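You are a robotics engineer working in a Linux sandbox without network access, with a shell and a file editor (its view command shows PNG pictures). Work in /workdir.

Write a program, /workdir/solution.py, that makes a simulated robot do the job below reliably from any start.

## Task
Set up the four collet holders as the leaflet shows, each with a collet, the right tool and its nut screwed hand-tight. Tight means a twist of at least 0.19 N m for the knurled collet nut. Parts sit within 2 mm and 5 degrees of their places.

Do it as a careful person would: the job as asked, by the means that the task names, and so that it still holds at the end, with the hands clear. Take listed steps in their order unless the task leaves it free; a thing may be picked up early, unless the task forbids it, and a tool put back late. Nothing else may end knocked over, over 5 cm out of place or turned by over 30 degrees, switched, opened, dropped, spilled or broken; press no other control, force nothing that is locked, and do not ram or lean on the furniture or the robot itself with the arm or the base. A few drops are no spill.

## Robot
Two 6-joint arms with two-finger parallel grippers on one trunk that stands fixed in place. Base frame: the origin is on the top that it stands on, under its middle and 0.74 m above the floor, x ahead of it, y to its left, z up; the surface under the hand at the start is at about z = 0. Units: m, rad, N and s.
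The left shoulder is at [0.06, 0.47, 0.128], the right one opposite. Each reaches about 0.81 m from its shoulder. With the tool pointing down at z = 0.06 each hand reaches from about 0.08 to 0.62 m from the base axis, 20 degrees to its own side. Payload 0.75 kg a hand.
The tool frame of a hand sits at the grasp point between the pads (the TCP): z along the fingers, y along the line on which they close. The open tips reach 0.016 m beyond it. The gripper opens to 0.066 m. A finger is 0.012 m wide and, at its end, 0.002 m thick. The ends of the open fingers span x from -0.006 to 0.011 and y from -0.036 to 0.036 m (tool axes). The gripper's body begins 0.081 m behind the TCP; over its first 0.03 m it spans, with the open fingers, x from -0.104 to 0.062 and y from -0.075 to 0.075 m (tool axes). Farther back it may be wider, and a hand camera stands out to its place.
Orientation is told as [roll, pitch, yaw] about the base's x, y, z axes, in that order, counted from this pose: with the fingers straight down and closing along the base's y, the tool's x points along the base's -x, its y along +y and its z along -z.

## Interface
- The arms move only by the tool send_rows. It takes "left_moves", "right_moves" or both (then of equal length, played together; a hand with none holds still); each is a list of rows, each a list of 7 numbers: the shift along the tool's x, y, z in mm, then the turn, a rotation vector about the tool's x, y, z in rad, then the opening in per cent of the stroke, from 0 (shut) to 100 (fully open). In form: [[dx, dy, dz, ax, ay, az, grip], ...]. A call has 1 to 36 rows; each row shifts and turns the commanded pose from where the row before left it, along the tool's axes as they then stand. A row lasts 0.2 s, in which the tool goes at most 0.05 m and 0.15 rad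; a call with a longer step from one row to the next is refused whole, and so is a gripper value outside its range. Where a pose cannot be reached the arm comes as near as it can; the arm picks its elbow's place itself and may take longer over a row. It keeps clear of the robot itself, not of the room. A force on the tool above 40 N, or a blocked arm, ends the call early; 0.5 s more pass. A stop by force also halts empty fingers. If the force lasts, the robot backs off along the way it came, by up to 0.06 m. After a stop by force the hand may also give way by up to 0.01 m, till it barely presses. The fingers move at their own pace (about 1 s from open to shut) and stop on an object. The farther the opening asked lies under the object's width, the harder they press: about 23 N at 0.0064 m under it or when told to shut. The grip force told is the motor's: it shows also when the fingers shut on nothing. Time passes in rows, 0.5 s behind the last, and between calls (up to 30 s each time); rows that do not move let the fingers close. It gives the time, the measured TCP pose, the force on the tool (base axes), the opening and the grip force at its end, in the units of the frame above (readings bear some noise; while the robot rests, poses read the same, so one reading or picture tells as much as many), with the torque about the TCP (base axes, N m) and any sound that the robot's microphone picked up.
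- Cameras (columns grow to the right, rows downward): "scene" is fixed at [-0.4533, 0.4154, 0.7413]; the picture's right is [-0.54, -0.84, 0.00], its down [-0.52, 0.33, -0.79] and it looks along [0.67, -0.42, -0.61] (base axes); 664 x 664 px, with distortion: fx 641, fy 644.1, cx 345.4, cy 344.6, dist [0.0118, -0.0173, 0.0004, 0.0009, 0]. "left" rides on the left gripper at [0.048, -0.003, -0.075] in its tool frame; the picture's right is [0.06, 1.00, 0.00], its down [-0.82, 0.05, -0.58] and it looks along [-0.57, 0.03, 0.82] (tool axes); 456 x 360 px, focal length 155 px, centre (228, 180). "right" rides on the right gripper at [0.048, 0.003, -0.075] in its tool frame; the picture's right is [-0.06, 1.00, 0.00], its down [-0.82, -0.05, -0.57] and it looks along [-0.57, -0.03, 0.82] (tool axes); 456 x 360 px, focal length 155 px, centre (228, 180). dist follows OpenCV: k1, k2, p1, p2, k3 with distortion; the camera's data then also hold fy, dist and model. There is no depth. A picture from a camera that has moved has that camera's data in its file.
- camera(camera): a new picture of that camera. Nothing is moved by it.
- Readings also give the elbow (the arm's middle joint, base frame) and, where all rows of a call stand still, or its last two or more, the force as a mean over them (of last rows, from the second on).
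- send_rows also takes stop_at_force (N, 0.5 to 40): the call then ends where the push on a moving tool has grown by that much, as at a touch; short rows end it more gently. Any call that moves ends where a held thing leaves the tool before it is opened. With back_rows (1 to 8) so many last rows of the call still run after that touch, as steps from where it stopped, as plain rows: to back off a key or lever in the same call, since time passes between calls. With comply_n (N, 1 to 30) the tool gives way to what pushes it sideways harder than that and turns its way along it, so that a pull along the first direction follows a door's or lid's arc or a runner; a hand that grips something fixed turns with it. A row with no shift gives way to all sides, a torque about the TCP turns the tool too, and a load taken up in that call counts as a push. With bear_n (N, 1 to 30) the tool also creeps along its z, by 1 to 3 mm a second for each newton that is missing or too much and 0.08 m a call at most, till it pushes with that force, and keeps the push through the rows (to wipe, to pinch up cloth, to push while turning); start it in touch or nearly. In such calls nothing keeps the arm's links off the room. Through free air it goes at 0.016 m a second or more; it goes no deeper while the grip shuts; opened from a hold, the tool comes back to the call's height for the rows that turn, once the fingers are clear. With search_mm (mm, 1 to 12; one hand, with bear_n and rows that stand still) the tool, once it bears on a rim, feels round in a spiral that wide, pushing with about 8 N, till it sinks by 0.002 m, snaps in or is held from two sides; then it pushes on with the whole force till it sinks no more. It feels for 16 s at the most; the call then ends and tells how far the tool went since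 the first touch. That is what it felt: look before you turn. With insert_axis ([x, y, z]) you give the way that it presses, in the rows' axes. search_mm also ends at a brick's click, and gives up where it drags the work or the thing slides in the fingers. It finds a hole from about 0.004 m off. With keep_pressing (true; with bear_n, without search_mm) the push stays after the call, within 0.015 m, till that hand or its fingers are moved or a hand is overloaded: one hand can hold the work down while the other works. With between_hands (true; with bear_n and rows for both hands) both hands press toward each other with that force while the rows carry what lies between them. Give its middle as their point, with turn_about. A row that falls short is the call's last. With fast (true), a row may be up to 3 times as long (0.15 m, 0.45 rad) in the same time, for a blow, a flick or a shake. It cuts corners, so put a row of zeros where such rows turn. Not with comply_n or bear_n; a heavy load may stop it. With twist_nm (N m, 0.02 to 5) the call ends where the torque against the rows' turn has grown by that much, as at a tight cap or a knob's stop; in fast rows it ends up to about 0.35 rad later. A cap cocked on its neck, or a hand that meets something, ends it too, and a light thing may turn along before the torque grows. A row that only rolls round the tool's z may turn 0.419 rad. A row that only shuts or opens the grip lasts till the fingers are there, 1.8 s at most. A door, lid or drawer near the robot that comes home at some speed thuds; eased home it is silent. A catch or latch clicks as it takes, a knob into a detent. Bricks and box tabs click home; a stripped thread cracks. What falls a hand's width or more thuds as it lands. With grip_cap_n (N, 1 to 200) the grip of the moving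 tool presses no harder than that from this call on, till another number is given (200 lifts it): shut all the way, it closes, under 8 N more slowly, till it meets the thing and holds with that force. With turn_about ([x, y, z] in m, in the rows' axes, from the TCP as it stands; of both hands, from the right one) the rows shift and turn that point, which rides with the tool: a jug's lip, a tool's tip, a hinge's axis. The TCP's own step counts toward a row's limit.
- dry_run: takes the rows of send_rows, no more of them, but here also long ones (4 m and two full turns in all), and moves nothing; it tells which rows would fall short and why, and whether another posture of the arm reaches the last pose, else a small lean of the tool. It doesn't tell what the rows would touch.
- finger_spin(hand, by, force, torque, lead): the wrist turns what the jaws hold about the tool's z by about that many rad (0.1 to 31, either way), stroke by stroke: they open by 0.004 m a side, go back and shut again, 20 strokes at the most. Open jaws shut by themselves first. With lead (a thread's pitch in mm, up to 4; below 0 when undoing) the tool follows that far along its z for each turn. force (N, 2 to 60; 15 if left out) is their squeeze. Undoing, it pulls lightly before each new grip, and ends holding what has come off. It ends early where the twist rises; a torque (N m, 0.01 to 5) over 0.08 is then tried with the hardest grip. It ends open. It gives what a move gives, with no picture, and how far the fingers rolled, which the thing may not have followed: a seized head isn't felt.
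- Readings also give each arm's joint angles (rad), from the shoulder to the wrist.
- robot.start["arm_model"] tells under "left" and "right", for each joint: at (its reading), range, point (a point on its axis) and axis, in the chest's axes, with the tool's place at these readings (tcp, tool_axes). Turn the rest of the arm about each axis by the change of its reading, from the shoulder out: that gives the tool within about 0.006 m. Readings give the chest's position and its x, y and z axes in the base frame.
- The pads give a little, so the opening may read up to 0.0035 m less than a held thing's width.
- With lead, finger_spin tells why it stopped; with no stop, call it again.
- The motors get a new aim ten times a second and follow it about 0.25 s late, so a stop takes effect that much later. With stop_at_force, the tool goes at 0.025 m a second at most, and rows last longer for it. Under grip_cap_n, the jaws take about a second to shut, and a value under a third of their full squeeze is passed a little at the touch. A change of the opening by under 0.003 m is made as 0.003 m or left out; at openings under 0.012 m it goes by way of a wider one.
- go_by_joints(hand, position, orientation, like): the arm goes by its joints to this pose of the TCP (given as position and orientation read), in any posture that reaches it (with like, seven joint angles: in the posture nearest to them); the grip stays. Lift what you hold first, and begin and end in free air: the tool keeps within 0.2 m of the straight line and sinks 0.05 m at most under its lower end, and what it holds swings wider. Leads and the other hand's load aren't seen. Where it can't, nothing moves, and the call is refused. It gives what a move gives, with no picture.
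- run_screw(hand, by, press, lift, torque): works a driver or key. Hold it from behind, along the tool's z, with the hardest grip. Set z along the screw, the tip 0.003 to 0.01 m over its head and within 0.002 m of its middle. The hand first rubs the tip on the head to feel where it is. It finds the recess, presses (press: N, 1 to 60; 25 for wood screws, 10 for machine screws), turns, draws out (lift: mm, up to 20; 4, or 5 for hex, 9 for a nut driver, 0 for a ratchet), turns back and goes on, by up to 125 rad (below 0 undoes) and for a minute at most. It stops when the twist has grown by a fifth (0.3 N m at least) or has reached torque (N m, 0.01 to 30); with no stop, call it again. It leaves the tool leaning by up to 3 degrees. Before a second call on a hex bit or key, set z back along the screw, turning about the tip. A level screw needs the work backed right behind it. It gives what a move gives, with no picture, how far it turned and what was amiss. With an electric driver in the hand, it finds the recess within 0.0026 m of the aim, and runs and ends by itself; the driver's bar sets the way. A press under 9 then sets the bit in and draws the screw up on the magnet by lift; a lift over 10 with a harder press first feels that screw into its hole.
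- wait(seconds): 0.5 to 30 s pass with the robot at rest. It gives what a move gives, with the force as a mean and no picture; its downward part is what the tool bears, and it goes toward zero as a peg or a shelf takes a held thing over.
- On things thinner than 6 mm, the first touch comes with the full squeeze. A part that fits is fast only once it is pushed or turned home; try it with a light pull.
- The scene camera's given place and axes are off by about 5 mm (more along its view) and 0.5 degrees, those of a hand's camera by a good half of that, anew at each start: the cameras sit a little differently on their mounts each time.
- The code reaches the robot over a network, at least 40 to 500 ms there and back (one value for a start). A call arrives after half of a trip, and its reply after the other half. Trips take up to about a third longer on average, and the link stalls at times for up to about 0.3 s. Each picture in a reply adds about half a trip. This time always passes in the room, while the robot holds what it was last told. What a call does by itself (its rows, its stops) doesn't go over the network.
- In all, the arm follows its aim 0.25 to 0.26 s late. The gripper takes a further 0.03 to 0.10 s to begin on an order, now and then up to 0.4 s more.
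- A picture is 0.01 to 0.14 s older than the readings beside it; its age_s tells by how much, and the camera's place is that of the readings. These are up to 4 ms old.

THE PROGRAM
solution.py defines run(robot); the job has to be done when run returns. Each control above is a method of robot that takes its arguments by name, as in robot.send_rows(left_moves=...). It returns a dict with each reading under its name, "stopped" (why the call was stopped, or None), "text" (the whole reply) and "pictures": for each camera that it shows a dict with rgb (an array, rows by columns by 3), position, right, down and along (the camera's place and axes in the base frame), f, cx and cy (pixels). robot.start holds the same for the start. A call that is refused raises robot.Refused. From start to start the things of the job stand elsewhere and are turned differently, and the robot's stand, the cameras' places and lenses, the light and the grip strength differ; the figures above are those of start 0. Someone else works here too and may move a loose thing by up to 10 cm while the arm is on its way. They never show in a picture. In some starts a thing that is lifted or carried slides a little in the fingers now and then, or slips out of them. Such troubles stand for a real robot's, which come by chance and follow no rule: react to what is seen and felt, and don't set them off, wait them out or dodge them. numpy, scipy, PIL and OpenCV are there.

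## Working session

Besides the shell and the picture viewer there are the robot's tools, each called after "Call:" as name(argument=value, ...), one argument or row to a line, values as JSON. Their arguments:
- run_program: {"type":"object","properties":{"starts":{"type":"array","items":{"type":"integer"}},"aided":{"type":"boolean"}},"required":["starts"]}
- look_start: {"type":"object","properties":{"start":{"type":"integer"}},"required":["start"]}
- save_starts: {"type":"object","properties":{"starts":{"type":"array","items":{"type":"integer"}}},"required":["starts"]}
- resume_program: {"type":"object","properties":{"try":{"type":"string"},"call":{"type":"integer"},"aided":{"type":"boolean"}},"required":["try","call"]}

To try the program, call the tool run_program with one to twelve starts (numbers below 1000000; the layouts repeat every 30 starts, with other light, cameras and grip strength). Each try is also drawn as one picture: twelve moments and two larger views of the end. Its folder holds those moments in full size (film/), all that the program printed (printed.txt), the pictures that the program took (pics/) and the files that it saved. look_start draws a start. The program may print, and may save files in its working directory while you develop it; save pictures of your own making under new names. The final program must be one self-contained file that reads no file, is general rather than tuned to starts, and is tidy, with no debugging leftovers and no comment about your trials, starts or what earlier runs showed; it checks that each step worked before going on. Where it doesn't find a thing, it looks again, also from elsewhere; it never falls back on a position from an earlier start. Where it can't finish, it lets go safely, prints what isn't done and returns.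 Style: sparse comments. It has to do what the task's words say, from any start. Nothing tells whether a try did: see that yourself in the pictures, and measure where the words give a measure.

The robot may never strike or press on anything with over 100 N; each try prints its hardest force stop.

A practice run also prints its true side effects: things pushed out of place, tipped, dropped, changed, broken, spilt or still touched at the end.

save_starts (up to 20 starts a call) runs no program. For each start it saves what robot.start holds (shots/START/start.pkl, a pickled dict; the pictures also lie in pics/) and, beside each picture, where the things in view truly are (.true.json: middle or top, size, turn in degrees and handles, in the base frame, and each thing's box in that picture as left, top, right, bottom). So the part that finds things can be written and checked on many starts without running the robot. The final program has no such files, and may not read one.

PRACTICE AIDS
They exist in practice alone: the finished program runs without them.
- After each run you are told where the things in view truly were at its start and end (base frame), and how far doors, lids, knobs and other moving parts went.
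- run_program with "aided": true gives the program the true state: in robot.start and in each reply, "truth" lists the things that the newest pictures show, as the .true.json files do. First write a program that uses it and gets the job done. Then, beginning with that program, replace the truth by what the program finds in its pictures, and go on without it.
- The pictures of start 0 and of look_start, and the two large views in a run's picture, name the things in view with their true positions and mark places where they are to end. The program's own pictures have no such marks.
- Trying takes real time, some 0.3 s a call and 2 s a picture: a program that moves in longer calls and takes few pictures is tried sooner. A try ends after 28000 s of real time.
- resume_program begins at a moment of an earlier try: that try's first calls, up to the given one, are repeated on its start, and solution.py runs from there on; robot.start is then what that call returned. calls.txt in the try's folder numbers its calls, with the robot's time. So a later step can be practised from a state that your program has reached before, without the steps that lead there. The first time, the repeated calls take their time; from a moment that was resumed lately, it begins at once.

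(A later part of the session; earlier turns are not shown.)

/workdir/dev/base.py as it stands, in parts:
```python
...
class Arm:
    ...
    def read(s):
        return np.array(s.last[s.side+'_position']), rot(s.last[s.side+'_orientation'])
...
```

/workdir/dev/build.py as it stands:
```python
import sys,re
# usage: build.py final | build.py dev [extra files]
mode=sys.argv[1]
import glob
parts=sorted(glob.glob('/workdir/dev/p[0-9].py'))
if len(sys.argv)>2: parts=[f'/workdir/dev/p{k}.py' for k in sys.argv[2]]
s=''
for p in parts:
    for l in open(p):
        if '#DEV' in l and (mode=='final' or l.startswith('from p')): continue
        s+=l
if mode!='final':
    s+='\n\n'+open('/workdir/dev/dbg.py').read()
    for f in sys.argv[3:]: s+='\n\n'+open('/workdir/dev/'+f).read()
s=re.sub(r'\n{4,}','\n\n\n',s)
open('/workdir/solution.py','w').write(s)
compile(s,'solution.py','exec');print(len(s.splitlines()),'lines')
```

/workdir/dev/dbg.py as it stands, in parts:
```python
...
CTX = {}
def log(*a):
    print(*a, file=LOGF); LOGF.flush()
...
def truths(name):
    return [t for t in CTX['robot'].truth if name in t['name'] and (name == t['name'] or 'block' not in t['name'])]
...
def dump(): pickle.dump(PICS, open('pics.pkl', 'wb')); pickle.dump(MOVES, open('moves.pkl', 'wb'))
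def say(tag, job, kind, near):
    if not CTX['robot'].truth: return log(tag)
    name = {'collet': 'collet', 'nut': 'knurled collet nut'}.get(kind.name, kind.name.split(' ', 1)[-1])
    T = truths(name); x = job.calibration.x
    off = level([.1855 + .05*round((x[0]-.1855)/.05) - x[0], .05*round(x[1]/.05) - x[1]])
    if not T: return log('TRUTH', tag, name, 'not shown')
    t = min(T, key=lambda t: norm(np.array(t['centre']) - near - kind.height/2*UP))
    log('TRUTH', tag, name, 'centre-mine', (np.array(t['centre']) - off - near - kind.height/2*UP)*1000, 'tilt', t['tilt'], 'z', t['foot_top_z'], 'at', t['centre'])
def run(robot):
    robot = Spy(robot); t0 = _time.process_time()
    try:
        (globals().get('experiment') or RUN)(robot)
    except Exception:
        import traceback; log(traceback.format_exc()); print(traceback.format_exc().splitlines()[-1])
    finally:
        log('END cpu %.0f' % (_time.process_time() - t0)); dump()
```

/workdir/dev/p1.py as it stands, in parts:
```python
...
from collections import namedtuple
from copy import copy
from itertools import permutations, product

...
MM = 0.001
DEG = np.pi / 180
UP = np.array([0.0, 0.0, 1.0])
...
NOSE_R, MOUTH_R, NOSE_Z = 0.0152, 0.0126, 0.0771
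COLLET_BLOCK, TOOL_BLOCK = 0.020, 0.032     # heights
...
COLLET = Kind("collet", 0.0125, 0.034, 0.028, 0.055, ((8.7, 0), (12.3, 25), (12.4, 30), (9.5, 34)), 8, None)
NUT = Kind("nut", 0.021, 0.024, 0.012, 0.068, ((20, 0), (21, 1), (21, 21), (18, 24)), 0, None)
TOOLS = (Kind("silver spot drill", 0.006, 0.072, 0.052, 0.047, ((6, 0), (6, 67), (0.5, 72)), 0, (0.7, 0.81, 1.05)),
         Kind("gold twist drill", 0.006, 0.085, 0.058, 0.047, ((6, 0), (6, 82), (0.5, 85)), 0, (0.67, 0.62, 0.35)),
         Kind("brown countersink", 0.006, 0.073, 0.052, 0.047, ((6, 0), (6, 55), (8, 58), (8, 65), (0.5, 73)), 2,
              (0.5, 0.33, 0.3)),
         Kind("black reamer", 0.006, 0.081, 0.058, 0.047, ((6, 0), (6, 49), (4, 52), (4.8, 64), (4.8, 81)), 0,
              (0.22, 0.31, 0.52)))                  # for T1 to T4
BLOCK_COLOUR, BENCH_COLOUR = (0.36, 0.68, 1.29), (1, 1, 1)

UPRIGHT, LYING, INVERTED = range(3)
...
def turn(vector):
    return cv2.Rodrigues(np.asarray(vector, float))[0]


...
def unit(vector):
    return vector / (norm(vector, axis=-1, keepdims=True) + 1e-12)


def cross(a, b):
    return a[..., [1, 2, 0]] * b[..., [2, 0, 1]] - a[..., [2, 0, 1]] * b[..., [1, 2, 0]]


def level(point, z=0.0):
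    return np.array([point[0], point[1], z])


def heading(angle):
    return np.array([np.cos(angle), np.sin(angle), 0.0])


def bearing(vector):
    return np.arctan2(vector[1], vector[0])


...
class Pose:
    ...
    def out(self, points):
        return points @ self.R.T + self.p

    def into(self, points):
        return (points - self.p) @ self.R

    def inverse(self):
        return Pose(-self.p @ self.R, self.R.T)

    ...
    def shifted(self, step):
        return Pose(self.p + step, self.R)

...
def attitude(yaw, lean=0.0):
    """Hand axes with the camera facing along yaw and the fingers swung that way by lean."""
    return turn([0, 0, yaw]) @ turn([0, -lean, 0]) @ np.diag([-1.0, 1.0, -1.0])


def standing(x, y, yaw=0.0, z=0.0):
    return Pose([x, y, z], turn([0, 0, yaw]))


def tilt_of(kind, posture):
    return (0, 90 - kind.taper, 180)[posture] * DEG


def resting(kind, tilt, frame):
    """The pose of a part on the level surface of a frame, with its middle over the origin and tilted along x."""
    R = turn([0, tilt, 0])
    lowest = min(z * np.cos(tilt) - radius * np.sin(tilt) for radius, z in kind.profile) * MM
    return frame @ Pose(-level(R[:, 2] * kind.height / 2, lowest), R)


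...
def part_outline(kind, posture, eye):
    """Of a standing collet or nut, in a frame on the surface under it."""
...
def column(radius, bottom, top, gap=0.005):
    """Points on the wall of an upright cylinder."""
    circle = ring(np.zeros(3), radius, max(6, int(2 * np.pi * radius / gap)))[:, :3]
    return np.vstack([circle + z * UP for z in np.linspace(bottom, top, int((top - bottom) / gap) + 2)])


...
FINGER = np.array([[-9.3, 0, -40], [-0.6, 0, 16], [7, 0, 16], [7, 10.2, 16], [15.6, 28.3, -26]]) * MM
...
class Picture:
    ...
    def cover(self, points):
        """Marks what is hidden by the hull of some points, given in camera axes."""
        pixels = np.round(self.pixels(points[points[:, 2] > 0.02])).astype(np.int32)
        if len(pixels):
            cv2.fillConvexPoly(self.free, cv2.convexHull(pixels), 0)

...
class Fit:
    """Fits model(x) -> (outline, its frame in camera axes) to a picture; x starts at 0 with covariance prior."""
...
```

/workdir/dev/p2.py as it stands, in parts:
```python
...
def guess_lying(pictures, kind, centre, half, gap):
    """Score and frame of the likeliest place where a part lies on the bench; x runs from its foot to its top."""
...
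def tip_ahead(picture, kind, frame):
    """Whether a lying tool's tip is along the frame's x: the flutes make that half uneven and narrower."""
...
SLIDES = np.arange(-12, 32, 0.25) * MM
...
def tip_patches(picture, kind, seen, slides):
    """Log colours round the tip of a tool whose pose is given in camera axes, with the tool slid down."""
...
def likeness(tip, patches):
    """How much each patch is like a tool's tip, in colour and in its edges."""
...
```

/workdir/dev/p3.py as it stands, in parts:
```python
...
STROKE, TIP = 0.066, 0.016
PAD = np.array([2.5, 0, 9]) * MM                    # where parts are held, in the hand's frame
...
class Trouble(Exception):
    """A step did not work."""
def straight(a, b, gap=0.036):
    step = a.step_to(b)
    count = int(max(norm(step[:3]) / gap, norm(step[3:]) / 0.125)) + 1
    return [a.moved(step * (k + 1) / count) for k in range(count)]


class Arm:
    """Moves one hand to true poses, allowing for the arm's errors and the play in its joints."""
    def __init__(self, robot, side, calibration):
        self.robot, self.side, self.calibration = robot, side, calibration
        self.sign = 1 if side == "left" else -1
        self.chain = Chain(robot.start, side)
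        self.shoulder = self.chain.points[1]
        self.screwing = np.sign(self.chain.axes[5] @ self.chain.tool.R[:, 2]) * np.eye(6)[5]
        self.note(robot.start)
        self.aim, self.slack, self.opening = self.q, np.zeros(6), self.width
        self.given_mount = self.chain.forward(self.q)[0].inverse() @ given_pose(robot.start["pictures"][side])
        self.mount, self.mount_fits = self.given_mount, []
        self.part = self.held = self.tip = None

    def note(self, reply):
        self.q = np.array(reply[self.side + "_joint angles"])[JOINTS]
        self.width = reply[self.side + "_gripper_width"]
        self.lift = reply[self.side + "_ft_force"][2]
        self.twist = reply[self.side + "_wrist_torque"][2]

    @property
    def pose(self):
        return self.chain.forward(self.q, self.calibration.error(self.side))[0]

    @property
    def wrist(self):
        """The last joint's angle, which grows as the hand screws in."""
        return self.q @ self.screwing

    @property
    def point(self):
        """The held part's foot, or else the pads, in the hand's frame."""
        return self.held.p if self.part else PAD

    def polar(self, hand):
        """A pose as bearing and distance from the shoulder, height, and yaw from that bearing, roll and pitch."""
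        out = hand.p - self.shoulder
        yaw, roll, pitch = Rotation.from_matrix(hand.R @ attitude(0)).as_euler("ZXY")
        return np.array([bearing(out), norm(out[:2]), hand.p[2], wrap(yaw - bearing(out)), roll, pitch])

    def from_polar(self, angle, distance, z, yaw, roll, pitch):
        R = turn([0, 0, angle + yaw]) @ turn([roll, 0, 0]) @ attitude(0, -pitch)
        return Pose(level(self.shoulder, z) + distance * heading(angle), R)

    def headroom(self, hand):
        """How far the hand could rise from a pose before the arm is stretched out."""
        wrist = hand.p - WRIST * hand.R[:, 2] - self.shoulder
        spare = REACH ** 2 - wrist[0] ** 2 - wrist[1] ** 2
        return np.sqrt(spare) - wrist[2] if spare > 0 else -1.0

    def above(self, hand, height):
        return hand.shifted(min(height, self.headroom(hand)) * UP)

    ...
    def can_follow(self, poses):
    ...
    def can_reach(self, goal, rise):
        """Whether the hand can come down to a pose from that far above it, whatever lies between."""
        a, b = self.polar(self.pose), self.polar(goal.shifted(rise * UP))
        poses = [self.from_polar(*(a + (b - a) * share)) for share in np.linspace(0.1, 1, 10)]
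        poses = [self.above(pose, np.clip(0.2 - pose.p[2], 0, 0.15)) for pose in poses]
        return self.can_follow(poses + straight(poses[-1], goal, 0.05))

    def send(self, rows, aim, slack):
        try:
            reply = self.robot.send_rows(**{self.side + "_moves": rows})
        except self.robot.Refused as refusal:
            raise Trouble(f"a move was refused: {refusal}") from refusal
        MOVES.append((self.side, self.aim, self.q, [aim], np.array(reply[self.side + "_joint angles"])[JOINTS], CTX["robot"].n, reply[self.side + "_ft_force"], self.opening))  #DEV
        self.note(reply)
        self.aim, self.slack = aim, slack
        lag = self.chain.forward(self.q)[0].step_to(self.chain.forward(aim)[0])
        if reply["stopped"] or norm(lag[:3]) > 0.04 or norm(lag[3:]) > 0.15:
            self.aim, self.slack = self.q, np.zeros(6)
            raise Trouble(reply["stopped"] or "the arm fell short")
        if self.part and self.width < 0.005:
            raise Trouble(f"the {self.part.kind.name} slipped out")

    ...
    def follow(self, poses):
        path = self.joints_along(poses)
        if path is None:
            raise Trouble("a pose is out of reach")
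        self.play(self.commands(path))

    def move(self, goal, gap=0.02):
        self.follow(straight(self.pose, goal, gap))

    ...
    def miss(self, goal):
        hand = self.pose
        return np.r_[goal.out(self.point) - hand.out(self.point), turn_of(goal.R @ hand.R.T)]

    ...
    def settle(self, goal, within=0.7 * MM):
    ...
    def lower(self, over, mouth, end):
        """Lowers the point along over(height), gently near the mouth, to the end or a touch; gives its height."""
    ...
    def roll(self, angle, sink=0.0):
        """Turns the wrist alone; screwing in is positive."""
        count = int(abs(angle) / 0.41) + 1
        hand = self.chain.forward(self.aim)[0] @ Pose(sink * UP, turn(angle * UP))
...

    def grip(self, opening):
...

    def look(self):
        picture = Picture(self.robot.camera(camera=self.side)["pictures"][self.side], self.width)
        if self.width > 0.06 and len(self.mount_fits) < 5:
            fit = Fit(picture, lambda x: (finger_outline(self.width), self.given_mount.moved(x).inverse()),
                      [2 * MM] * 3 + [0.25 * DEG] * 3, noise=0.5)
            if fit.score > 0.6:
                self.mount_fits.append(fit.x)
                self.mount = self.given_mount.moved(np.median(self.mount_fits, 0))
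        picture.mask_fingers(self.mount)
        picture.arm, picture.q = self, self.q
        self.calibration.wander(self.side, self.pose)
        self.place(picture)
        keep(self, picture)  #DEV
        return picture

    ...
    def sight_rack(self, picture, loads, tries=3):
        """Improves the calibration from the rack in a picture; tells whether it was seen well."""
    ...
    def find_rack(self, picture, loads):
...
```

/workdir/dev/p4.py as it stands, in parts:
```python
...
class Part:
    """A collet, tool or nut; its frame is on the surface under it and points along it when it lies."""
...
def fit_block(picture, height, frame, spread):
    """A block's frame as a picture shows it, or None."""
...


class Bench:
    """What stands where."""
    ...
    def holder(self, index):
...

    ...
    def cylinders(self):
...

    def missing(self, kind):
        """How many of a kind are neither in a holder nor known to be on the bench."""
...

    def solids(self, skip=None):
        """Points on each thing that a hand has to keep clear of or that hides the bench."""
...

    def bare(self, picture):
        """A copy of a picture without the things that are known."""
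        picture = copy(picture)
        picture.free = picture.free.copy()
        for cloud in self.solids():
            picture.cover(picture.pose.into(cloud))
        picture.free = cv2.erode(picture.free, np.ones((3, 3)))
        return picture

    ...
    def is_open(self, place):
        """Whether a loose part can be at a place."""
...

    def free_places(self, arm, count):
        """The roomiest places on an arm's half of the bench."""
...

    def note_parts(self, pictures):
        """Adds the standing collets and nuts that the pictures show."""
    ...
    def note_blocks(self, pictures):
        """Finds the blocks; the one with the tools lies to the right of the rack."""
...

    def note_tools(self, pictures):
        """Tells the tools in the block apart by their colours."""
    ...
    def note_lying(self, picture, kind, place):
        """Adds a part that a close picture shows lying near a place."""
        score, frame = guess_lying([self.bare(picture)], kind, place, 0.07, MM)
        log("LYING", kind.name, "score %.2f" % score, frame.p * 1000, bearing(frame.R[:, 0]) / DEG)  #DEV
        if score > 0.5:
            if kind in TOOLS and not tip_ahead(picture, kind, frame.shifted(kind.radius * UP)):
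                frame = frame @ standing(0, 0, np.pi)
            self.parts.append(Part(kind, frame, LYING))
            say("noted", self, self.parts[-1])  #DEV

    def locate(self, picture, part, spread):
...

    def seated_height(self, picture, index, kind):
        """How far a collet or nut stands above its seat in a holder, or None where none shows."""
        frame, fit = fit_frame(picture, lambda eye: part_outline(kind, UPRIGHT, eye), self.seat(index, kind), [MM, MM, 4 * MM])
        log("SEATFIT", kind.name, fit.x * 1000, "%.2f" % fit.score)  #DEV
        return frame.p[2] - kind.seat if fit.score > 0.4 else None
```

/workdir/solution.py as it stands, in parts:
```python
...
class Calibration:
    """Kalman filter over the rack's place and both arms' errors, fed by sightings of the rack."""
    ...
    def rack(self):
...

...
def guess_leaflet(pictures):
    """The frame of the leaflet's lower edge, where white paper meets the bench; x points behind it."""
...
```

```bash
cd /workdir/dev && cat > p5.py <<'EOF'
from p4 import *  #DEV


# ---------------------------------------------------------------- planning

SPINS = np.arange(24) * 15 * DEG
MARGINS = (0.012, 0.005)

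# held: the part's pose in the hand; take, put: the hand's poses; stop: where the part is set down on the way, if at all.
Plan = namedtuple("Plan", "arm part held take put stop")


def hold_on(kind, lean, at=None):
    """A part's pose in a hand that leans against its axis and holds it at some height above its foot."""
    R = attitude(0, lean)
    pad = PAD * [0.5, 1, 1] if kind is NUT else PAD
    return Pose((at or kind.hold) * UP - R @ pad, R).inverse()


def hand_for(like, held, pose):
    """The hand's pose nearest to a given one that has the held part at a pose."""
    R = turn(cross(like.R @ held.R[:, 2], pose.R[:, 2])) @ like.R
    return Pose(pose.p - R @ held.p, R)


def opening_for(kind):
    return 2 * kind.radius + (0.016 if kind is NUT else 0.02)


def spun(pose, spins=SPINS):
    return [pose @ standing(0, 0, spin) for spin in spins]


def headway(part, hand):
    """How far a hand has to rise from its grip for the fingertips to clear the part."""
    return part.points()[:, 2].max() + 0.007 + TIP - hand.p[2]


def hand_gap(hand, opening, points):
    """Room between the hand and some points or the bench; the fingers' share counts double."""
    def gap(*spans):
        return np.sqrt(sum(np.maximum(np.maximum(low - v, v - high), 0) ** 2 for v, low, high in spans).min(initial=1))

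    x, y, z = hand.into(points).T
    y, depth = abs(y), np.clip(TIP - z, 0, 0.097)
    fingers = gap((x, -MM - 0.16 * depth, 7 * MM + 0.3 * depth), (z, -0.081, TIP),
                  (y, opening / 2, opening / 2 + np.minimum(3 * MM + 0.55 * depth, 0.042)))
    body = gap((x, -0.104, 0.062), (y, 0, 0.075), (z, -0.22, -0.081))
    camera = gap((x, 0.03, 0.066), (y, 0, 0.025), (z, -0.1, -0.07))
    bench = hand.out(np.array(list(product((-0.104, 0.066), (-0.075, 0.075), [-0.075]))))[:, 2].min()
    return min(2 * fingers, body, camera, bench)


def travel_gap(hand, opening, load, points):
    """Room for a hand on its way; load is the kind that it holds and its pose in the hand, or None."""
    points = points[norm(points - hand.p, axis=1) < 0.28]
    gap = min(hand_gap(hand, opening, points), 2 * (hand.p[2] - TIP))
    if load:
        kind, pose = load[0], hand @ load[1]
        local = pose.into(points)
        sideways = np.maximum(norm(local[:, :2], axis=1) - kind.radius, 0)
        lengthways = local[:, 2] - np.clip(local[:, 2], 0, kind.height)
        gap = min(gap, np.hypot(2 * sideways, lengthways).min(initial=1), pose.p[2])
    return gap


class Planner:
    """Finds grips and clear ways, and keeps the idle arm out of them."""

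    def __init__(self, bench, arms):
        self.bench, self.arms = bench, arms

    def nearest_arms(self, place):
        return sorted(self.arms, key=lambda arm: norm(arm.shoulder - place))

    def route(self, arm, goal, opening, load=None, skip=None, before=()):
        """Poses up, across and down to a goal that keep clear of everything, or None."""
        start, points = before[-1] if before else arm.pose, self.bench.points(skip)
        a, b = arm.polar(start), arm.polar(goal)
        shares = np.linspace(0, 1, int((abs(b - a) / [0.06, 0.03, 1, 0.1, 0.1, 0.1]).max()) + 3)
        tight = []
        for rise, pull in product((0, 0.03, 0.06, 0.1, 0.15), (0, 0.05, 0.12, -0.08)):
            across = []
            for share in shares:
                way = a + (b - a) * share
                way[1] = max(way[1] - pull * np.sin(np.pi * share), min(way[1], 0.24))
                way[2] = max(a[2], b[2]) + rise
                across.append(arm.above(arm.from_polar(*way), 0))
            gap = min(travel_gap(pose, opening, load, points) for pose in across)
            poses = straight(start, across[0]) + across + straight(across[-1], goal)
            if gap > 0.035 and arm.can_follow([*before, *poses]):
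                return poses
            if 0.008 < gap <= 0.035:
                tight.append((gap, poses))
        tight.sort(key=lambda option: -option[0])
        return next((poses for _, poses in tight[:8] if arm.can_follow([*before, *poses])), None)

    def make_way(self, arm):
        for other in self.arms:
            if other is not arm:
                self.park(other)

    def park(self, arm):
        goal = Pose([0.30, 0.47 * arm.sign, 0.28], attitude(0))
        if norm(arm.pose.p - goal.p) > 0.05:
            arm.follow(self.route(arm, goal, arm.opening) or straight(arm.pose, goal))

    def travel(self, arm, goal, skip=None):
        self.make_way(arm)
        poses = self.route(arm, goal, arm.opening or arm.width, arm.part and (arm.part.kind, arm.held), skip)
        if poses is None:
            raise Trouble("there is no clear way")
        arm.follow(poses)

    def best_hand(self, arm, poses, held, opening, rise, margin, skip=None, square=False):
        """The clearest hand pose that has the held part at one of some poses and can be come down to."""
        points, rated = self.bench.points(skip), []
        points = points[norm(points - poses[0].p, axis=1) < 0.33]
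        for pose in poses:
            hand = pose @ held.inverse()
            if abs(hand.R[2, 1]) < 0.05 and hand.R[2, 2] < -0.45 and arm.headroom(hand) > rise:
                yaw = abs(arm.polar(hand)[3])
                gap = min(hand_gap(hand.shifted(z * UP), opening, points) for z in (0, 0.015, 0.035, 0.06))
                if gap > margin and yaw < 2.8:
                    along_rack = abs(hand.R[:, 1] @ self.bench.calibration.rack().R[:, 1])
                    rated.append((min(gap, 0.025) - 0.003 * yaw + 0.012 * along_rack * square, hand))
        rated.sort(key=lambda option: -option[0])
        if rated:
            self.make_way(arm)
        return next((hand for _, hand in rated[:10] if arm.can_reach(hand, rise)), None)

    def seat_hand(self, arm, index, kind, held, margin):
        seat = self.bench.seat(index, kind, 4 * MM)
        rise = self.bench.rim(index) + 0.012 - seat.p[2]
        return self.best_hand(arm, spun(seat), held, opening_for(kind), rise, margin, square=True)

    def take_hand(self, arm, part, held, margin):
        return self.best_hand(arm, spun(part.pose), held, opening_for(part.kind), 0.07, margin, part)

    def connects(self, plan, rise):
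        """Whether there are ways to the part and from there to above where it goes."""
        arm, part, held, take, put, _ = plan
        self.make_way(arm)
        there = self.route(arm, arm.above(take, headway(part, take) + 0.035), opening_for(part.kind), None, part)
        return there and self.route(arm, arm.above(put, rise), 2 * part.kind.radius, (part.kind, held), part,
                                    [*there, take, take.shifted(0.045 * UP)])

    def direct(self, parts, index):
        """A plan that brings one of some parts straight to a holder."""
        seats = {}
        for margin, part in product(MARGINS, parts):
            kind = part.kind
            if part.posture == UPRIGHT:
                leans = (0, 10, -10, 20, 30, 38, 45, 52) + (() if kind in TOOLS else (-20, -30))
            else:
                leans = (-46, -52, 54, 60) if kind in TOOLS else ()
            for lean, arm in product(leans, self.nearest_arms(self.bench.holder(index))):
                held = hold_on(kind, lean * DEG)
                if (arm, lean, margin) not in seats:
                    seats[arm, lean, margin] = self.seat_hand(arm, index, kind, held, margin)
                put = seats[arm, lean, margin]
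                plan = Plan(arm, part, held, put and self.take_hand(arm, part, held, margin), put, None)
                if plan.take and self.connects(plan, self.bench.rim(index) + 0.026 - kind.seat):
                    return plan
        return None

    def relay(self, parts):
        """A plan that sets one of some parts down at a roomy place, turned toward upright where that can be."""
        for margin, part in product(MARGINS, [part for part in parts if not part.in_block]):
            kind = part.kind
            posture = LYING if kind in TOOLS else max(UPRIGHT, part.posture - 1)
            tilt = tilt_of(kind, posture) + 10 * DEG * (posture != part.posture)
            halfway = (tilt + tilt_of(kind, part.posture)) / 2
            heights = (0.5, 0.3, 0.7, 0.13, 0.87) if kind in TOOLS else (0.5,)
            for arm, share, lean, side in product(self.nearest_arms(part.frame.p), heights, (4, 9, -15, 20), (-1, 1)):
                held = hold_on(kind, side * halfway + lean * DEG, share * kind.height)
                take = self.take_hand(arm, part, held, margin)
                for place in self.bench.free_places(arm, 4) if take else ():
                    yaws = SPINS if posture == UPRIGHT else bearing(arm.shoulder - place) + np.arange(-3, 4) * 15 * DEG
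                    poses = [pose for yaw in yaws for pose in spun(resting(kind, tilt, standing(*place[:2], yaw)), (0, np.pi))]
                    put = self.best_hand(arm, poses, held, opening_for(kind), 0.06, margin, part)
                    plan = Plan(arm, part, held, take, put, posture)
                    if put and self.connects(plan, 0.06):
                        return plan
        return None

    def plan(self, kind, index):
        """The next move toward having a part of a kind in a holder; the outer holders get the outer parts."""
        waiting = [other for other, load in enumerate(self.bench.loads) if kind not in load]
        side = 1 if index == min(waiting) else -1
        parts = sorted((part for part in self.bench.parts if part.kind is kind), key=lambda part: -side * part.frame.p[1])
        plan = self.direct(parts, index) or self.relay(sorted(parts, key=lambda part: part.posture != LYING))
        if plan is None:
            raise Trouble(f"no {kind.name} is within reach" if parts else f"no {kind.name} was found")
        log("PLAN", kind.name, index, plan.arm.side, "posture", plan.part.posture, "stop", plan.stop, "lean %.0f" % (np.arctan2(-plan.held.R[0, 2], -plan.held.R[2, 2]) / DEG), "at", plan.part.frame.p * 1000, "take", plan.arm.polar(plan.take)[3:] / DEG, "put", plan.arm.polar(plan.put)[3:] / DEG, "gaps %.0f %.0f" % tuple(1000 * hand_gap(h, opening_for(kind), self.bench.points(plan.part)) for h in (plan.take, plan.put)))  #DEV
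        return plan
EOF
cat > p6.py <<'EOF'
from p5 import *  #DEV


# ---------------------------------------------------------------- looking round

# x, y, z, yaw and lean of the left hand; the right one mirrors them.
RACK_VIEWS = ((0.28, 0.10, 0.3, 0, 0), (0.24, 0.04, 0.3, 0.3, 0), (0.34, 0.06, 0.3, -0.3, 0), (0.28, 0.16, 0.3, -1.5, 0))
BENCH_VIEWS = ((0.30, 0.12, 0.27, 0, 0.4), (0.24, 0.02, 0.25, -1.57, 0), (0.24, 0.18, 0.25, -1.57, 0),
               (0.26, 0.35, 0.25, -1.57, 0))
WIDE_VIEWS = ((0.36, 0.56, 0.3, 0.6, 0.2), (0.46, 0.32, 0.27, -0.4, 0), (0.40, 0.08, 0.27, -0.6, 0),
              (0.05, 0.22, 0.25, -2.2, 0))


class Scout:
    """Takes the hand cameras round and fills in the bench."""

    def __init__(self, planner):
        self.planner, self.bench, self.arms = planner, planner.bench, planner.arms

    def view(self, arm, x, y, z, yaw=0.0, lean=0.0):
        """A picture from a place, or from as near to it as is safe; None where the hand cannot go there."""
        goal, points = Pose([x, y, z], attitude(yaw, lean)), self.bench.points()
        for _ in range(20):
            if arm.headroom(goal) > 0.01 and hand_gap(goal, STROKE, points) > 0.03:
                return self.picture_from(arm, goal)
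            goal = goal.shifted(0.01 * unit(level(arm.shoulder - goal.p)))
        return None

    def picture_from(self, arm, goal):
        arm.opening = STROKE
        try:
            self.planner.travel(arm, goal)
        except Trouble:
            log("no view", goal.p)  #DEV
            return None
        return arm.look()

    def views(self, arm, views):
        for x, y, z, yaw, lean in views:
            picture = self.view(arm, x, y * arm.sign, z, yaw * arm.sign, lean)
            if picture:
                yield picture

    def look_at(self, place):
        """A close picture from straight above a place, or None."""
        for height, lean, arm in product((0.065, 0.11, 0.16), (-0.25, 0.1), self.planner.nearest_arms(place)):
            held = Pose([0.02, 0, height], attitude(0, lean)).inverse()
            hand = self.planner.best_hand(arm, spun(Pose(place, np.eye(3))), held, STROKE, 0.02, 0.02)
            picture = hand and self.picture_from(arm, hand)
            if picture:
                return picture
        return None

    def calibrate(self, arm):
        """Finds the rack and learns the arm's errors from it."""
        loads = self.bench.cylinders()
        first = next((picture for picture in self.views(arm, RACK_VIEWS) if arm.find_rack(picture, loads)), None)
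        if first is None:
            raise Trouble("the rack was not found")
        pictures = [first]
        for x, y, z, yaw in ((0, 0.06, 0.17, -0.6), (0.02, 0.10, 0.17, 0.5), (-0.02, 0.2, 0.24, -1.4)):
            picture = self.view(arm, *self.bench.calibration.rack().out(np.array([x, y * arm.sign, z])), yaw * arm.sign)
            if picture:
                arm.sight_rack(picture, loads)
                pictures.append(picture)
        return pictures

    def survey(self, first=False):
        bench, pictures = self.bench, []
        for arm in self.arms:
            pictures += self.calibrate(arm) if first else []
            pictures += self.views(arm, BENCH_VIEWS)
        for picture in pictures:
            picture.arm.place(picture)
        bench.leaflet = guess_leaflet(pictures) or bench.leaflet
        log("leaflet", bench.leaflet and (bench.leaflet.p * 1000, bearing(bench.leaflet.R[:, 0]) / DEG), "rack", bench.calibration.x[:3] * 1000)  #DEV
        bench.parts = []
        bench.note_blocks(pictures)
        bench.note_parts(pictures)
        self.study_tools()
        if any(bench.missing(kind) > 0 for kind in KINDS):
            for arm in self.arms[::-1]:
                pictures += self.views(arm, WIDE_VIEWS)
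            if len(bench.blocks) < 2:
                bench.note_blocks(pictures)
                self.study_tools()
            bench.note_parts(pictures)
            for kind in KINDS:
                self.search(kind, pictures)
        log("SURVEY missing", [bench.missing(kind) for kind in KINDS])  #DEV

    def study_tools(self):
        bench, pictures = self.bench, []
        if TOOL_BLOCK in bench.blocks and any(bench.missing(kind) for kind in TOOLS):
            for yaw in (0.0, 1.0, -0.8, 1.8):
                block = bench.blocks[TOOL_BLOCK]
                picture = self.view(self.planner.nearest_arms(block.p)[0], *level(block.p + 0.03 * heading(yaw), 0.16), yaw)
                frame = picture and fit_block(picture, TOOL_BLOCK, block, 8 * MM)
                if frame:
                    bench.blocks[TOOL_BLOCK] = frame
                    pictures.append(picture)
                if len(pictures) == 2:
                    break
            bench.note_tools(pictures)

    def search(self, kind, pictures):
        """Takes close looks at what may be a fallen part, till none of its kind is missing."""
        bench, tried = self.bench, []
        while bench.missing(kind) > 0 and len(tried) < 5:
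            bare = [bench.bare(picture, tried) for picture in pictures]
            score, frame = guess_lying(bare, kind, (0.25, 0), 0.54, 3 * MM)
            log("SEARCH", kind.name, "%.2f" % score, frame.p * 1000)  #DEV
            if score < 0.3:
                break
            tried.append(frame.p + column(0.03, 0, 0.01))
            self.examine(kind, frame.p)

    def examine(self, kind, place):
        """Notes what stands at a place, or the part of a kind that lies there."""
        picture = self.look_at(place)
        if picture:
            self.bench.note_parts([picture])
            if self.bench.missing(kind) > 0:
                return self.bench.note_lying(picture, kind, place)
        return None
EOF
cat > p7.py <<'EOF'
from p6 import *  #DEV


# ---------------------------------------------------------------- the job

FEELING_ROUND = np.array([(0, 0), (-2, 0), (2, 0), (0, 2), (0, -2), (-4, 0), (4, 0), (0, 0)]) * MM
SNUG, TIGHT = 0.22, 0.36        # twists as read, which holds up to 0.13 N m of the wrist's own friction


class Job:
    def __init__(self, robot):
        calibration = Calibration()
        self.bench = Bench(calibration)
        self.arms = [Arm(robot, side, calibration) for side in ("left", "right")]
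        self.planner = Planner(self.bench, self.arms)
        self.scout = Scout(self.planner)
        self.tight = []

    def sight(self, arm):
        """Looks at the held part and the rack."""
        picture = arm.look()
        if arm.part:
            arm.check_hold(picture)
            picture.cover((arm.mount.inverse() @ arm.held).out(column(arm.part.kind.radius + 1.5 * MM, 0, arm.part.kind.height)))
            say("hold", self, arm)  #DEV
        arm.sight_rack(picture, self.bench.cylinders())
        return picture

    def approach(self, plan):
        """Brings the open fingers round the part; False where a close look calls for a new plan."""
        bench, (arm, part, held, take, _, _) = self.bench, plan
        kind, posture, clear = part.kind, part.posture, headway(part, take)

        def grasp(rise=0.0):
            return hand_for(take, held, part.pose).shifted(rise * UP)

        def locate(spread):
            picture = arm.look()
            if not bench.locate(picture, part, spread):
                bench.mistaken.append(part)
                raise Trouble(f"the {kind.name} is not where it was")
            say("located", self, part)  #DEV
            return picture

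        arm.opening = opening_for(kind)
        self.planner.travel(arm, arm.above(take, clear + 0.035), part)
        if posture == LYING:
            low = grasp().out(PAD)[2]
            arm.settle(grasp(clear), 1.2 * MM)
            z = arm.lower(lambda z: grasp(z - low), low + 3 * MM, low - 6 * MM * (kind in TOOLS))
            if kind in TOOLS:
                floor = z + ((FINGER - PAD) @ arm.pose.R[2]).min()
                log("FLOOR %.1f" % (floor * 1000))  #DEV
                if floor > 6 * MM:
                    raise Trouble(f"the fingers met something beside the {kind.name}")
                part.frame.p[2] = floor
            return True
        bench.note_parts([locate(8 * MM)])
        if part.posture != posture or hand_gap(grasp(), arm.opening, bench.points(part)) < 2 * MM:
            return False
        arm.settle(grasp(clear), 2 * MM)
        arm.move(grasp(), 0.01)
        locate(3 * MM)
        arm.settle(grasp())
        return True

    def pick(self, plan):
        """Grips and lifts the planned part; False where a new plan is needed."""
        arm, part, kind = plan.arm, plan.part, plan.part.kind
        if not self.approach(plan):
            return False
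        arm.grip(0)
        if abs(arm.width - 2 * kind.radius + MM) > 5 * MM:
            raise Trouble(f"the {kind.name} was missed")
        if kind is COLLET and part.posture == UPRIGHT and plan.stop is None and arm.width < 0.0224:
            part.posture = INVERTED
            arm.release(opening_for(kind), 0.04)
            return False
        picture = arm.look()
        if part.posture != LYING:
            self.bench.locate(picture, part, 1.5 * MM)
        self.bench.parts.remove(part)
        self.bench.lifted.append(kind)
        arm.take(part, plan.held, picture)
        say("gripped", self, arm)  #DEV
        arm.follow([arm.pose.shifted(z * UP) for z in (0.005, 0.012, 0.02, 0.03, 0.045)])
        arm.check_hold(arm.look())
        say("lifted", self, arm)  #DEV
        return True

    def insert(self, arm, hand, hole, rim, mouth, end):
        """Lowers the held part into hole(), trying round about where it stands on the mouth."""
        aside = np.zeros(3)

        def over(z):
            return hand_for(hand, arm.held, Pose(level(hole(), z) + aside, np.eye(3)))

        self.planner.travel(arm, arm.above(over(rim), 0.03))
        self.sight(arm)
        for x, y in FEELING_ROUND:
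            aside = x * cross(UP, hand.R[:, 1]) + y * level(hand.R[:, 1])
            arm.settle(over(rim + 0.007), 1.5 * MM)
            self.sight(arm)
            arm.settle(over(rim + 0.006))
            say("over", self, arm)  #DEV
            z = arm.lower(over, mouth, end)
            if z < (mouth + end) / 2 + MM:
                kind = arm.part.kind; self.sight(arm); aside = np.zeros(3); e = arm.miss(over(z)); ax = np.array([cross(UP, hand.R[:, 1]), level(hand.R[:, 1])])  #DEV
                log("ERR", kind.name, arm.side, "lean %.0f" % (np.arccos(-hand.R[2, 2]) / DEG), ax @ e[:3] * 1000, "tilt", ax @ e[3:] / DEG, "z %.1f" % (z * 1000))  #DEV
                return
            log("BLOCKED at", z)  #DEV
            arm.move(arm.pose.shifted((rim + 0.007 - z) * UP), 0.005)
        raise Trouble(f"the {arm.part.kind.name} does not go in")

    def seat(self, plan, index):
        """Puts the held part into a holder, lets go and makes sure that it is there."""
        bench, arm, part, kind = self.bench, plan.arm, plan.part, plan.part.kind
        rim = bench.rim(index)
        mouth, end = (NOSE_Z + 0.003, kind.seat + 0.005) if kind is NUT else (rim, kind.seat + 0.002)
        self.insert(arm, plan.put, lambda: bench.holder(index), rim, mouth, end)
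        if kind in TOOLS:
            arm.grip(opening_for(kind))
            arm.grip(0)
            arm.check_hold(arm.look())
            log("REGRIP foot %.1f" % (arm.pose.out(arm.point)[2] * 1000))  #DEV
            if arm.pose.out(arm.point)[2] > kind.seat + 0.007:
                raise Trouble(f"the {kind.name} does not sink home")
        arm.release(opening_for(kind), 0.02)
        bench.loads[index].append(kind)
        if kind not in TOOLS and not bench.shows_seated(self.sight(arm), index, kind):
            bench.loads[index].pop()
            raise Trouble(f"the {kind.name} does not sit in T{index + 1}")
        say("SEATED", self, Part(kind, bench.seat(index, kind)))  #DEV

    def set_down(self, arm, hand, pose):
        """Lowers the held part onto the surface under a pose and lets go."""
        def over(z):
            return hand_for(hand, arm.held, Pose(level(pose.p, z), pose.R))

        self.planner.travel(arm, arm.above(over(pose.p[2]), 0.06))
        arm.settle(over(pose.p[2] + 0.015), 2 * MM)
        arm.lower(over, pose.p[2] + 2 * MM, pose.p[2] - 5 * MM)
        arm.release(opening_for(arm.part.kind), 0.05)

    def relay(self, plan):
        kind, pose = plan.part.kind, plan.put @ plan.held
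        self.set_down(plan.arm, plan.put, pose)
        lying = self.scout.examine(kind, level(pose.out(kind.height / 2 * UP)))
        if lying and plan.stop == LYING and lying.frame.R[:, 0] @ pose.R[:, 2] < -0.7:
            lying.frame = lying.frame @ standing(0, 0, np.pi)

    def let_go(self, plan):
        """Frees the hand after a trouble; a part that it still holds goes back where it came from."""
        arm, part = plan.arm, plan.part
        if arm.holds():
            try:
                if part.in_block:
                    self.insert(arm, plan.take, lambda: part.frame.p, TOOL_BLOCK, TOOL_BLOCK, part.frame.p[2] + 0.002)
                else:
                    self.set_down(arm, plan.take, part.pose)
            except Trouble:
                if arm.holds():
                    here = arm.pose
                    arm.lower(lambda z: here.shifted((z - here.out(arm.point)[2]) * UP), 0, 0)
        arm.release(opening_for(part.kind), 0.05)

    def reach_holder(self, index, kind, opening):
        """Brings the nearer hand upright over a holder; gives the arm and its pose there by the part's height."""
        bench, held = self.bench, hold_on(kind, 0)
        arm = self.planner.nearest_arms(bench.holder(index))[0]

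        def around(rise, yaw=None):
            yaw = bearing(-arm.pose.R[:, 0]) if yaw is None else yaw
            return bench.seat(index, kind, rise) @ standing(0, 0, yaw) @ held.inverse()

        arm.opening = opening
        if norm(arm.pose.p - around(0).p) > 0.04 or arm.pose.R[2, 2] > -0.99:
            self.planner.travel(arm, arm.above(around(0, 0), kind.height - kind.hold + 0.02))
            self.sight(arm)
        return arm, around

    def fell_in(self, kind, index):
        """Whether a part that left the fingers has landed in its holder."""
        if kind in TOOLS:
            arm, around = self.reach_holder(index, kind, opening_for(kind))
            arm.settle(around(0), 1.5 * MM)
            arm.grip(0)
            there = abs(arm.width - 2 * kind.radius) < 4 * MM
            arm.release(opening_for(kind), 0.04)
            return there
        picture = self.scout.look_at(self.bench.seat(index, kind, kind.height).p)
        if picture:
            picture.arm.sight_rack(picture, self.bench.cylinders())
        return bool(picture) and self.bench.shows_seated(picture, index, kind, 0.52)

    def mount(self, kind, index):
        """Gets a part of a kind into a holder; after a trouble it looks round again and starts afresh."""
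        bench, troubles = self.bench, 0
        for _ in range(12):
            plan = None
            try:
                plan = self.planner.plan(kind, index)
                if self.pick(plan):
                    if plan.stop is None:
                        return self.seat(plan, index)
                    self.relay(plan)
            except Trouble as trouble:
                print(f"T{index + 1}: {trouble}")
                log("TROUBLE", kind.name, index, trouble)  #DEV
                troubles += 1 if plan else 2
                if plan:
                    self.let_go(plan)
                    if plan.part not in bench.parts and self.fell_in(kind, index):
                        log("FELL IN")  #DEV
                        return bench.loads[index].append(kind)
                if troubles > 5:
                    break
                self.scout.survey()
        raise Trouble(f"no {kind.name} could be put in")

    def tighten(self, index):
        """Screws a nut down stroke by stroke, then twists it with fresh grips till it is surely tight."""
        opening, turned, peaks, snug = 2 * NUT.radius + 0.01, 0.0, [], False
        arm, around = self.reach_holder(index, NUT, opening)
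        arm.settle(around(0.0045), 1.5 * MM)
        try:
            while turned < 40 and len(peaks) < 4 and max(peaks, default=0) < TIGHT:
                if not snug or arm.wrist > 2:
                    arm.roll(-2.8 - arm.wrist)
                arm.settle(around(max(0, 0.0045 - turned * 0.24 * MM)), 1.2 * MM)
                arm.grip(0)
                if abs(arm.width - 2 * NUT.radius) > 4 * MM:
                    raise Trouble("the nut is not between the fingers")
                if snug:
                    peaks.append(arm.strain(TIGHT))
                    snug = peaks[-1] > SNUG
                    log("PEAK", peaks[-1])  #DEV
                while arm.wrist < 2.5 and not snug:
                    angle = min(np.clip(17.5 - turned, 0.4, 2.0), 2.85 - arm.wrist)
                    arm.roll(angle, 0.3 * MM * angle)
                    turned, snug = turned + angle, arm.twist > SNUG
                log("STROKE turned %.1f" % turned, "twist", arm.twist, "snug", snug)  #DEV
                arm.grip(opening)
        finally:
            arm.release(opening, 0.025)
        log("TIGHT turned %.1f" % turned, "peaks", peaks)  #DEV
        height = self.bench.seated_height(self.sight(arm), index, NUT)
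        say("tight", self, Part(NUT, self.bench.seat(index, NUT)))  #DEV
        if max(peaks, default=0) < TIGHT - 0.05:
            raise Trouble("the nut does not get tight")
        if height is not None and height > 2.5 * MM:
            raise Trouble("the nut is tight but stands too high")
        self.tight.append(index)

    def screw_on(self, index):
        self.mount(NUT, index)
        try:
            self.tighten(index)
        except Trouble as trouble:
            print(f"T{index + 1}: {trouble}")
            log("TROUBLE tighten", index, trouble)  #DEV
            self.tighten(index)

    def work(self):
        self.scout.survey(first=True)
        steps = [(0, index, partial(self.mount, COLLET)) for index in (3, 2, 1, 0)]
        steps += [(1, index, partial(self.mount, TOOLS[index])) for index in (3, 2, 0, 1)]
        steps += [(2, index, self.screw_on) for index in range(4)]
        for stage, index, step in steps:
            if len(self.bench.loads[index]) == stage:
                try:
                    step(index)
                except Trouble as trouble:
                    print(f"T{index + 1}: {trouble}")
                    log("GAVE UP", index, trouble)  #DEV

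    def finish(self):
        for arm in self.arms:
            with suppress(Trouble):
                self.planner.park(arm)
        for index, load in enumerate(self.bench.loads):
            left = [kind.name for kind in (COLLET, TOOLS[index], NUT) if kind not in load]
            if left:
                print(f"Not done: T{index + 1} lacks its {', '.join(left)}.")
            elif index not in self.tight:
                print(f"Not done: the nut of T{index + 1} is not known to be tight.")
        if len(self.tight) == 4:
            print("All four holders are set up.")


def run(robot):
    job = Job(robot)
    try:
        job.work()
    except Trouble as trouble:
        print(f"Stopped: {trouble}")
    job.finish()
EOF
python3 - <<'EOF'
s=open('p1.py').read()
s=s.replace('from copy import copy\n','from contextlib import suppress\nfrom copy import copy\nfrom functools import partial\n')
s=s.replace("BLOCK_COLOUR, BENCH_COLOUR","KINDS = (COLLET, *TOOLS, NUT)\nBLOCK_COLOUR, BENCH_COLOUR")
open('p1.py','w').write(s)
s=open('p4.py').read()
s=s.replace('''    def bare(self, picture):
        """A copy of a picture without the things that are known."""''','''    def bare(self, picture, clouds=()):
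        """A copy of a picture without the things that are known, and without some more clouds of points."""''')
s=s.replace("for cloud in self.solids():","for cloud in [*self.solids(), *clouds]:")
s=s.replace('''        """Adds a part that a close picture shows lying near a place."""''','''        """Adds and gives the part that a close picture shows lying near a place, if it does."""''')
s=s.replace('''        if score > 0.5:
            if kind in TOOLS and not tip_ahead(picture, kind, frame.shifted(kind.radius * UP)):
                frame = frame @ standing(0, 0, np.pi)
            self.parts.append(Part(kind, frame, LYING))
            say("noted", self, self.parts[-1])  #DEV
''','''        if score < 0.5 or not self.is_open(frame.p):
            return None
        if kind in TOOLS and not tip_ahead(picture, kind, frame.shifted(kind.radius * UP)):
            frame = frame @ standing(0, 0, np.pi)
        self.parts.append(Part(kind, frame, LYING))
        say("noted", self, self.parts[-1])  #DEV
        return self.parts[-1]
''')
s=s.replace('''    def seated_height(self, picture, index, kind):''','''    def seated_height(self, picture, index, kind, least=0.4):''')
s=s.replace('''if fit.score > 0.4 else None
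''','''if fit.score > least else None

    def shows_seated(self, picture, index, kind, least=0.4):
        """Whether a collet is home in a holder, or a nut sits on its thread."""
        height = self.seated_height(picture, index, kind, least)
        return height is not None and -3 * MM < height < (8 if kind is NUT else 3) * MM
''') if 0 else s+'''
    def shows_seated(self, picture, index, kind, least=0.4):
        """Whether a collet is home in a holder, or a nut sits on its thread."""
        height = self.seated_height(picture, index, kind, least)
        return height is not None and -3 * MM < height < (8 if kind is NUT else 3) * MM
'''
s=s.replace('''frame.p[2] - kind.seat if fit.score > 0.4 else None''','''frame.p[2] - kind.seat if fit.score > least else None''')
open('p4.py','w').write(s)
s=open('p3.py').read()
s=s.replace('''        self.part = self.held = self.tip = None
''','''        self.part = self.gripped = self.tip = None
        self.slide = 0.0
''')
s=s.replace('''    @property
    def point(self):''','''    @property
    def held(self):
        """The held part's pose in the hand."""
        return self.gripped @ standing(0, 0, z=-self.slide)

    @property
    def point(self):''')
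s=s.replace('''    def polar(self, hand):''','''    def holds(self):
        return self.part is not None and self.width > 0.005

    def polar(self, hand):''')
s=s.replace('if self.part and self.width < 0.005:','if self.part and not self.holds():')
s=s.replace('''    def look(self):''','''    def strain(self, enough):
        """Twists what is gripped in small steps; gives the highest twist."""
        peak = 0.0
        for _ in range(7):
            self.roll(0.035)
            peak = max(peak, self.twist)
            if peak >= enough:
                break
        return peak

    def take(self, part, planned, picture):
        """Notes how a part sits in the fingers that have just shut on it, which centre it between them."""
        seen = self.pose.inverse() @ part.pose
        at = planned.into(PAD)[2]
        R = turn(cross(planned.R[:, 2], unit(seen.R[:, 2] * [1, 0, 1]))) @ planned.R
        self.part, self.gripped, self.slide = part, Pose(seen.out(at * UP) * [1, 0, 1] - at * R[:, 2], R), 0.0
        log("held", (self.gripped.p - planned.p) * 1000, "y %.1f" % (seen.out(at * UP)[1] * 1000), "w", self.width)  #DEV
        if part.kind in TOOLS:
            self.tip = tip_patches(picture, part.kind, self.mount.inverse() @ self.gripped, np.zeros(1))[0]

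    def release(self, opening, rise):
        self.part = None
        self.grip(opening)
        self.rise(rise)

    def check_hold(self, picture):
        """Measures how far a tool or an upright nut has slid down in the fingers."""
        kind, seen, slide = self.part.kind, self.mount.inverse() @ self.gripped, self.slide
        if kind in TOOLS:
            score = likeness(self.tip, tip_patches(picture, kind, seen, SLIDES))
            slide = SLIDES[(score + 0.08 * (abs(SLIDES - slide) < 2 * MM)).argmax()]
            log("HOLD", kind.name, "%.1f" % (slide * 1000), "score %.2f" % score.max())  #DEV
        elif kind is NUT and self.part.posture == UPRIGHT:
            def model(x):
                frame = seen @ standing(0, 0, z=-self.slide - x[0])
                return part_outline(NUT, UPRIGHT, frame.inverse().p), frame

            fit = Fit(picture, model, [6 * MM])
            slide += fit.x[0] * (fit.score > 0.45)
            log("HOLD nut %.1f" % (1000 * (self.slide + fit.x[0])), "score %.2f" % fit.score)  #DEV
        if abs(slide - self.slide) > 2 * MM:
            log("SLID", kind.name, "%.1f" % (slide * 1000))  #DEV
            self.slide = slide

    def look(self):''')
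open('p3.py','w').write(s)
s=open('dbg.py').read()
a=s.index('def say(');b=s.index('def run(')
s=s[:a]+'''def say(tag, job, what):
    if not CTX['robot'].truth: return
    kind, pose = (what.part.kind, what.pose @ what.held) if isinstance(what, Arm) else (what.kind, what.pose)
    name = {'collet': 'collet', 'nut': 'knurled collet nut'}.get(kind.name, kind.name.split(' ', 1)[-1])
    T = truths(name); x = getattr(job, 'bench', job).calibration.x; mid = pose.out(kind.height/2*UP)
    off = level([.1855 + .05*round((x[0]-.1855)/.05) - x[0], .05*round(x[1]/.05) - x[1]])
    if not T: return log('TRUTH', tag, name, 'not shown')
    t = min(T, key=lambda t: norm(np.array(t['centre']) - mid))
    log('TRUTH', tag, name, 'centre-mine', (np.array(t['centre']) - off - mid)*1000, 'tilt', t['tilt'], 'mine %.0f' % (np.arccos(pose.R[2, 2].clip(-1, 1))/DEG), 'at', t['centre'])
'''+s[b:]
open('dbg.py','w').write(s)
EOF
cd .. && python3 dev/build.py dev && python3 -m pyflakes solution.py 2>&1 | head
```

```text
1863 lines
python3.13: No module named pyflakes
```

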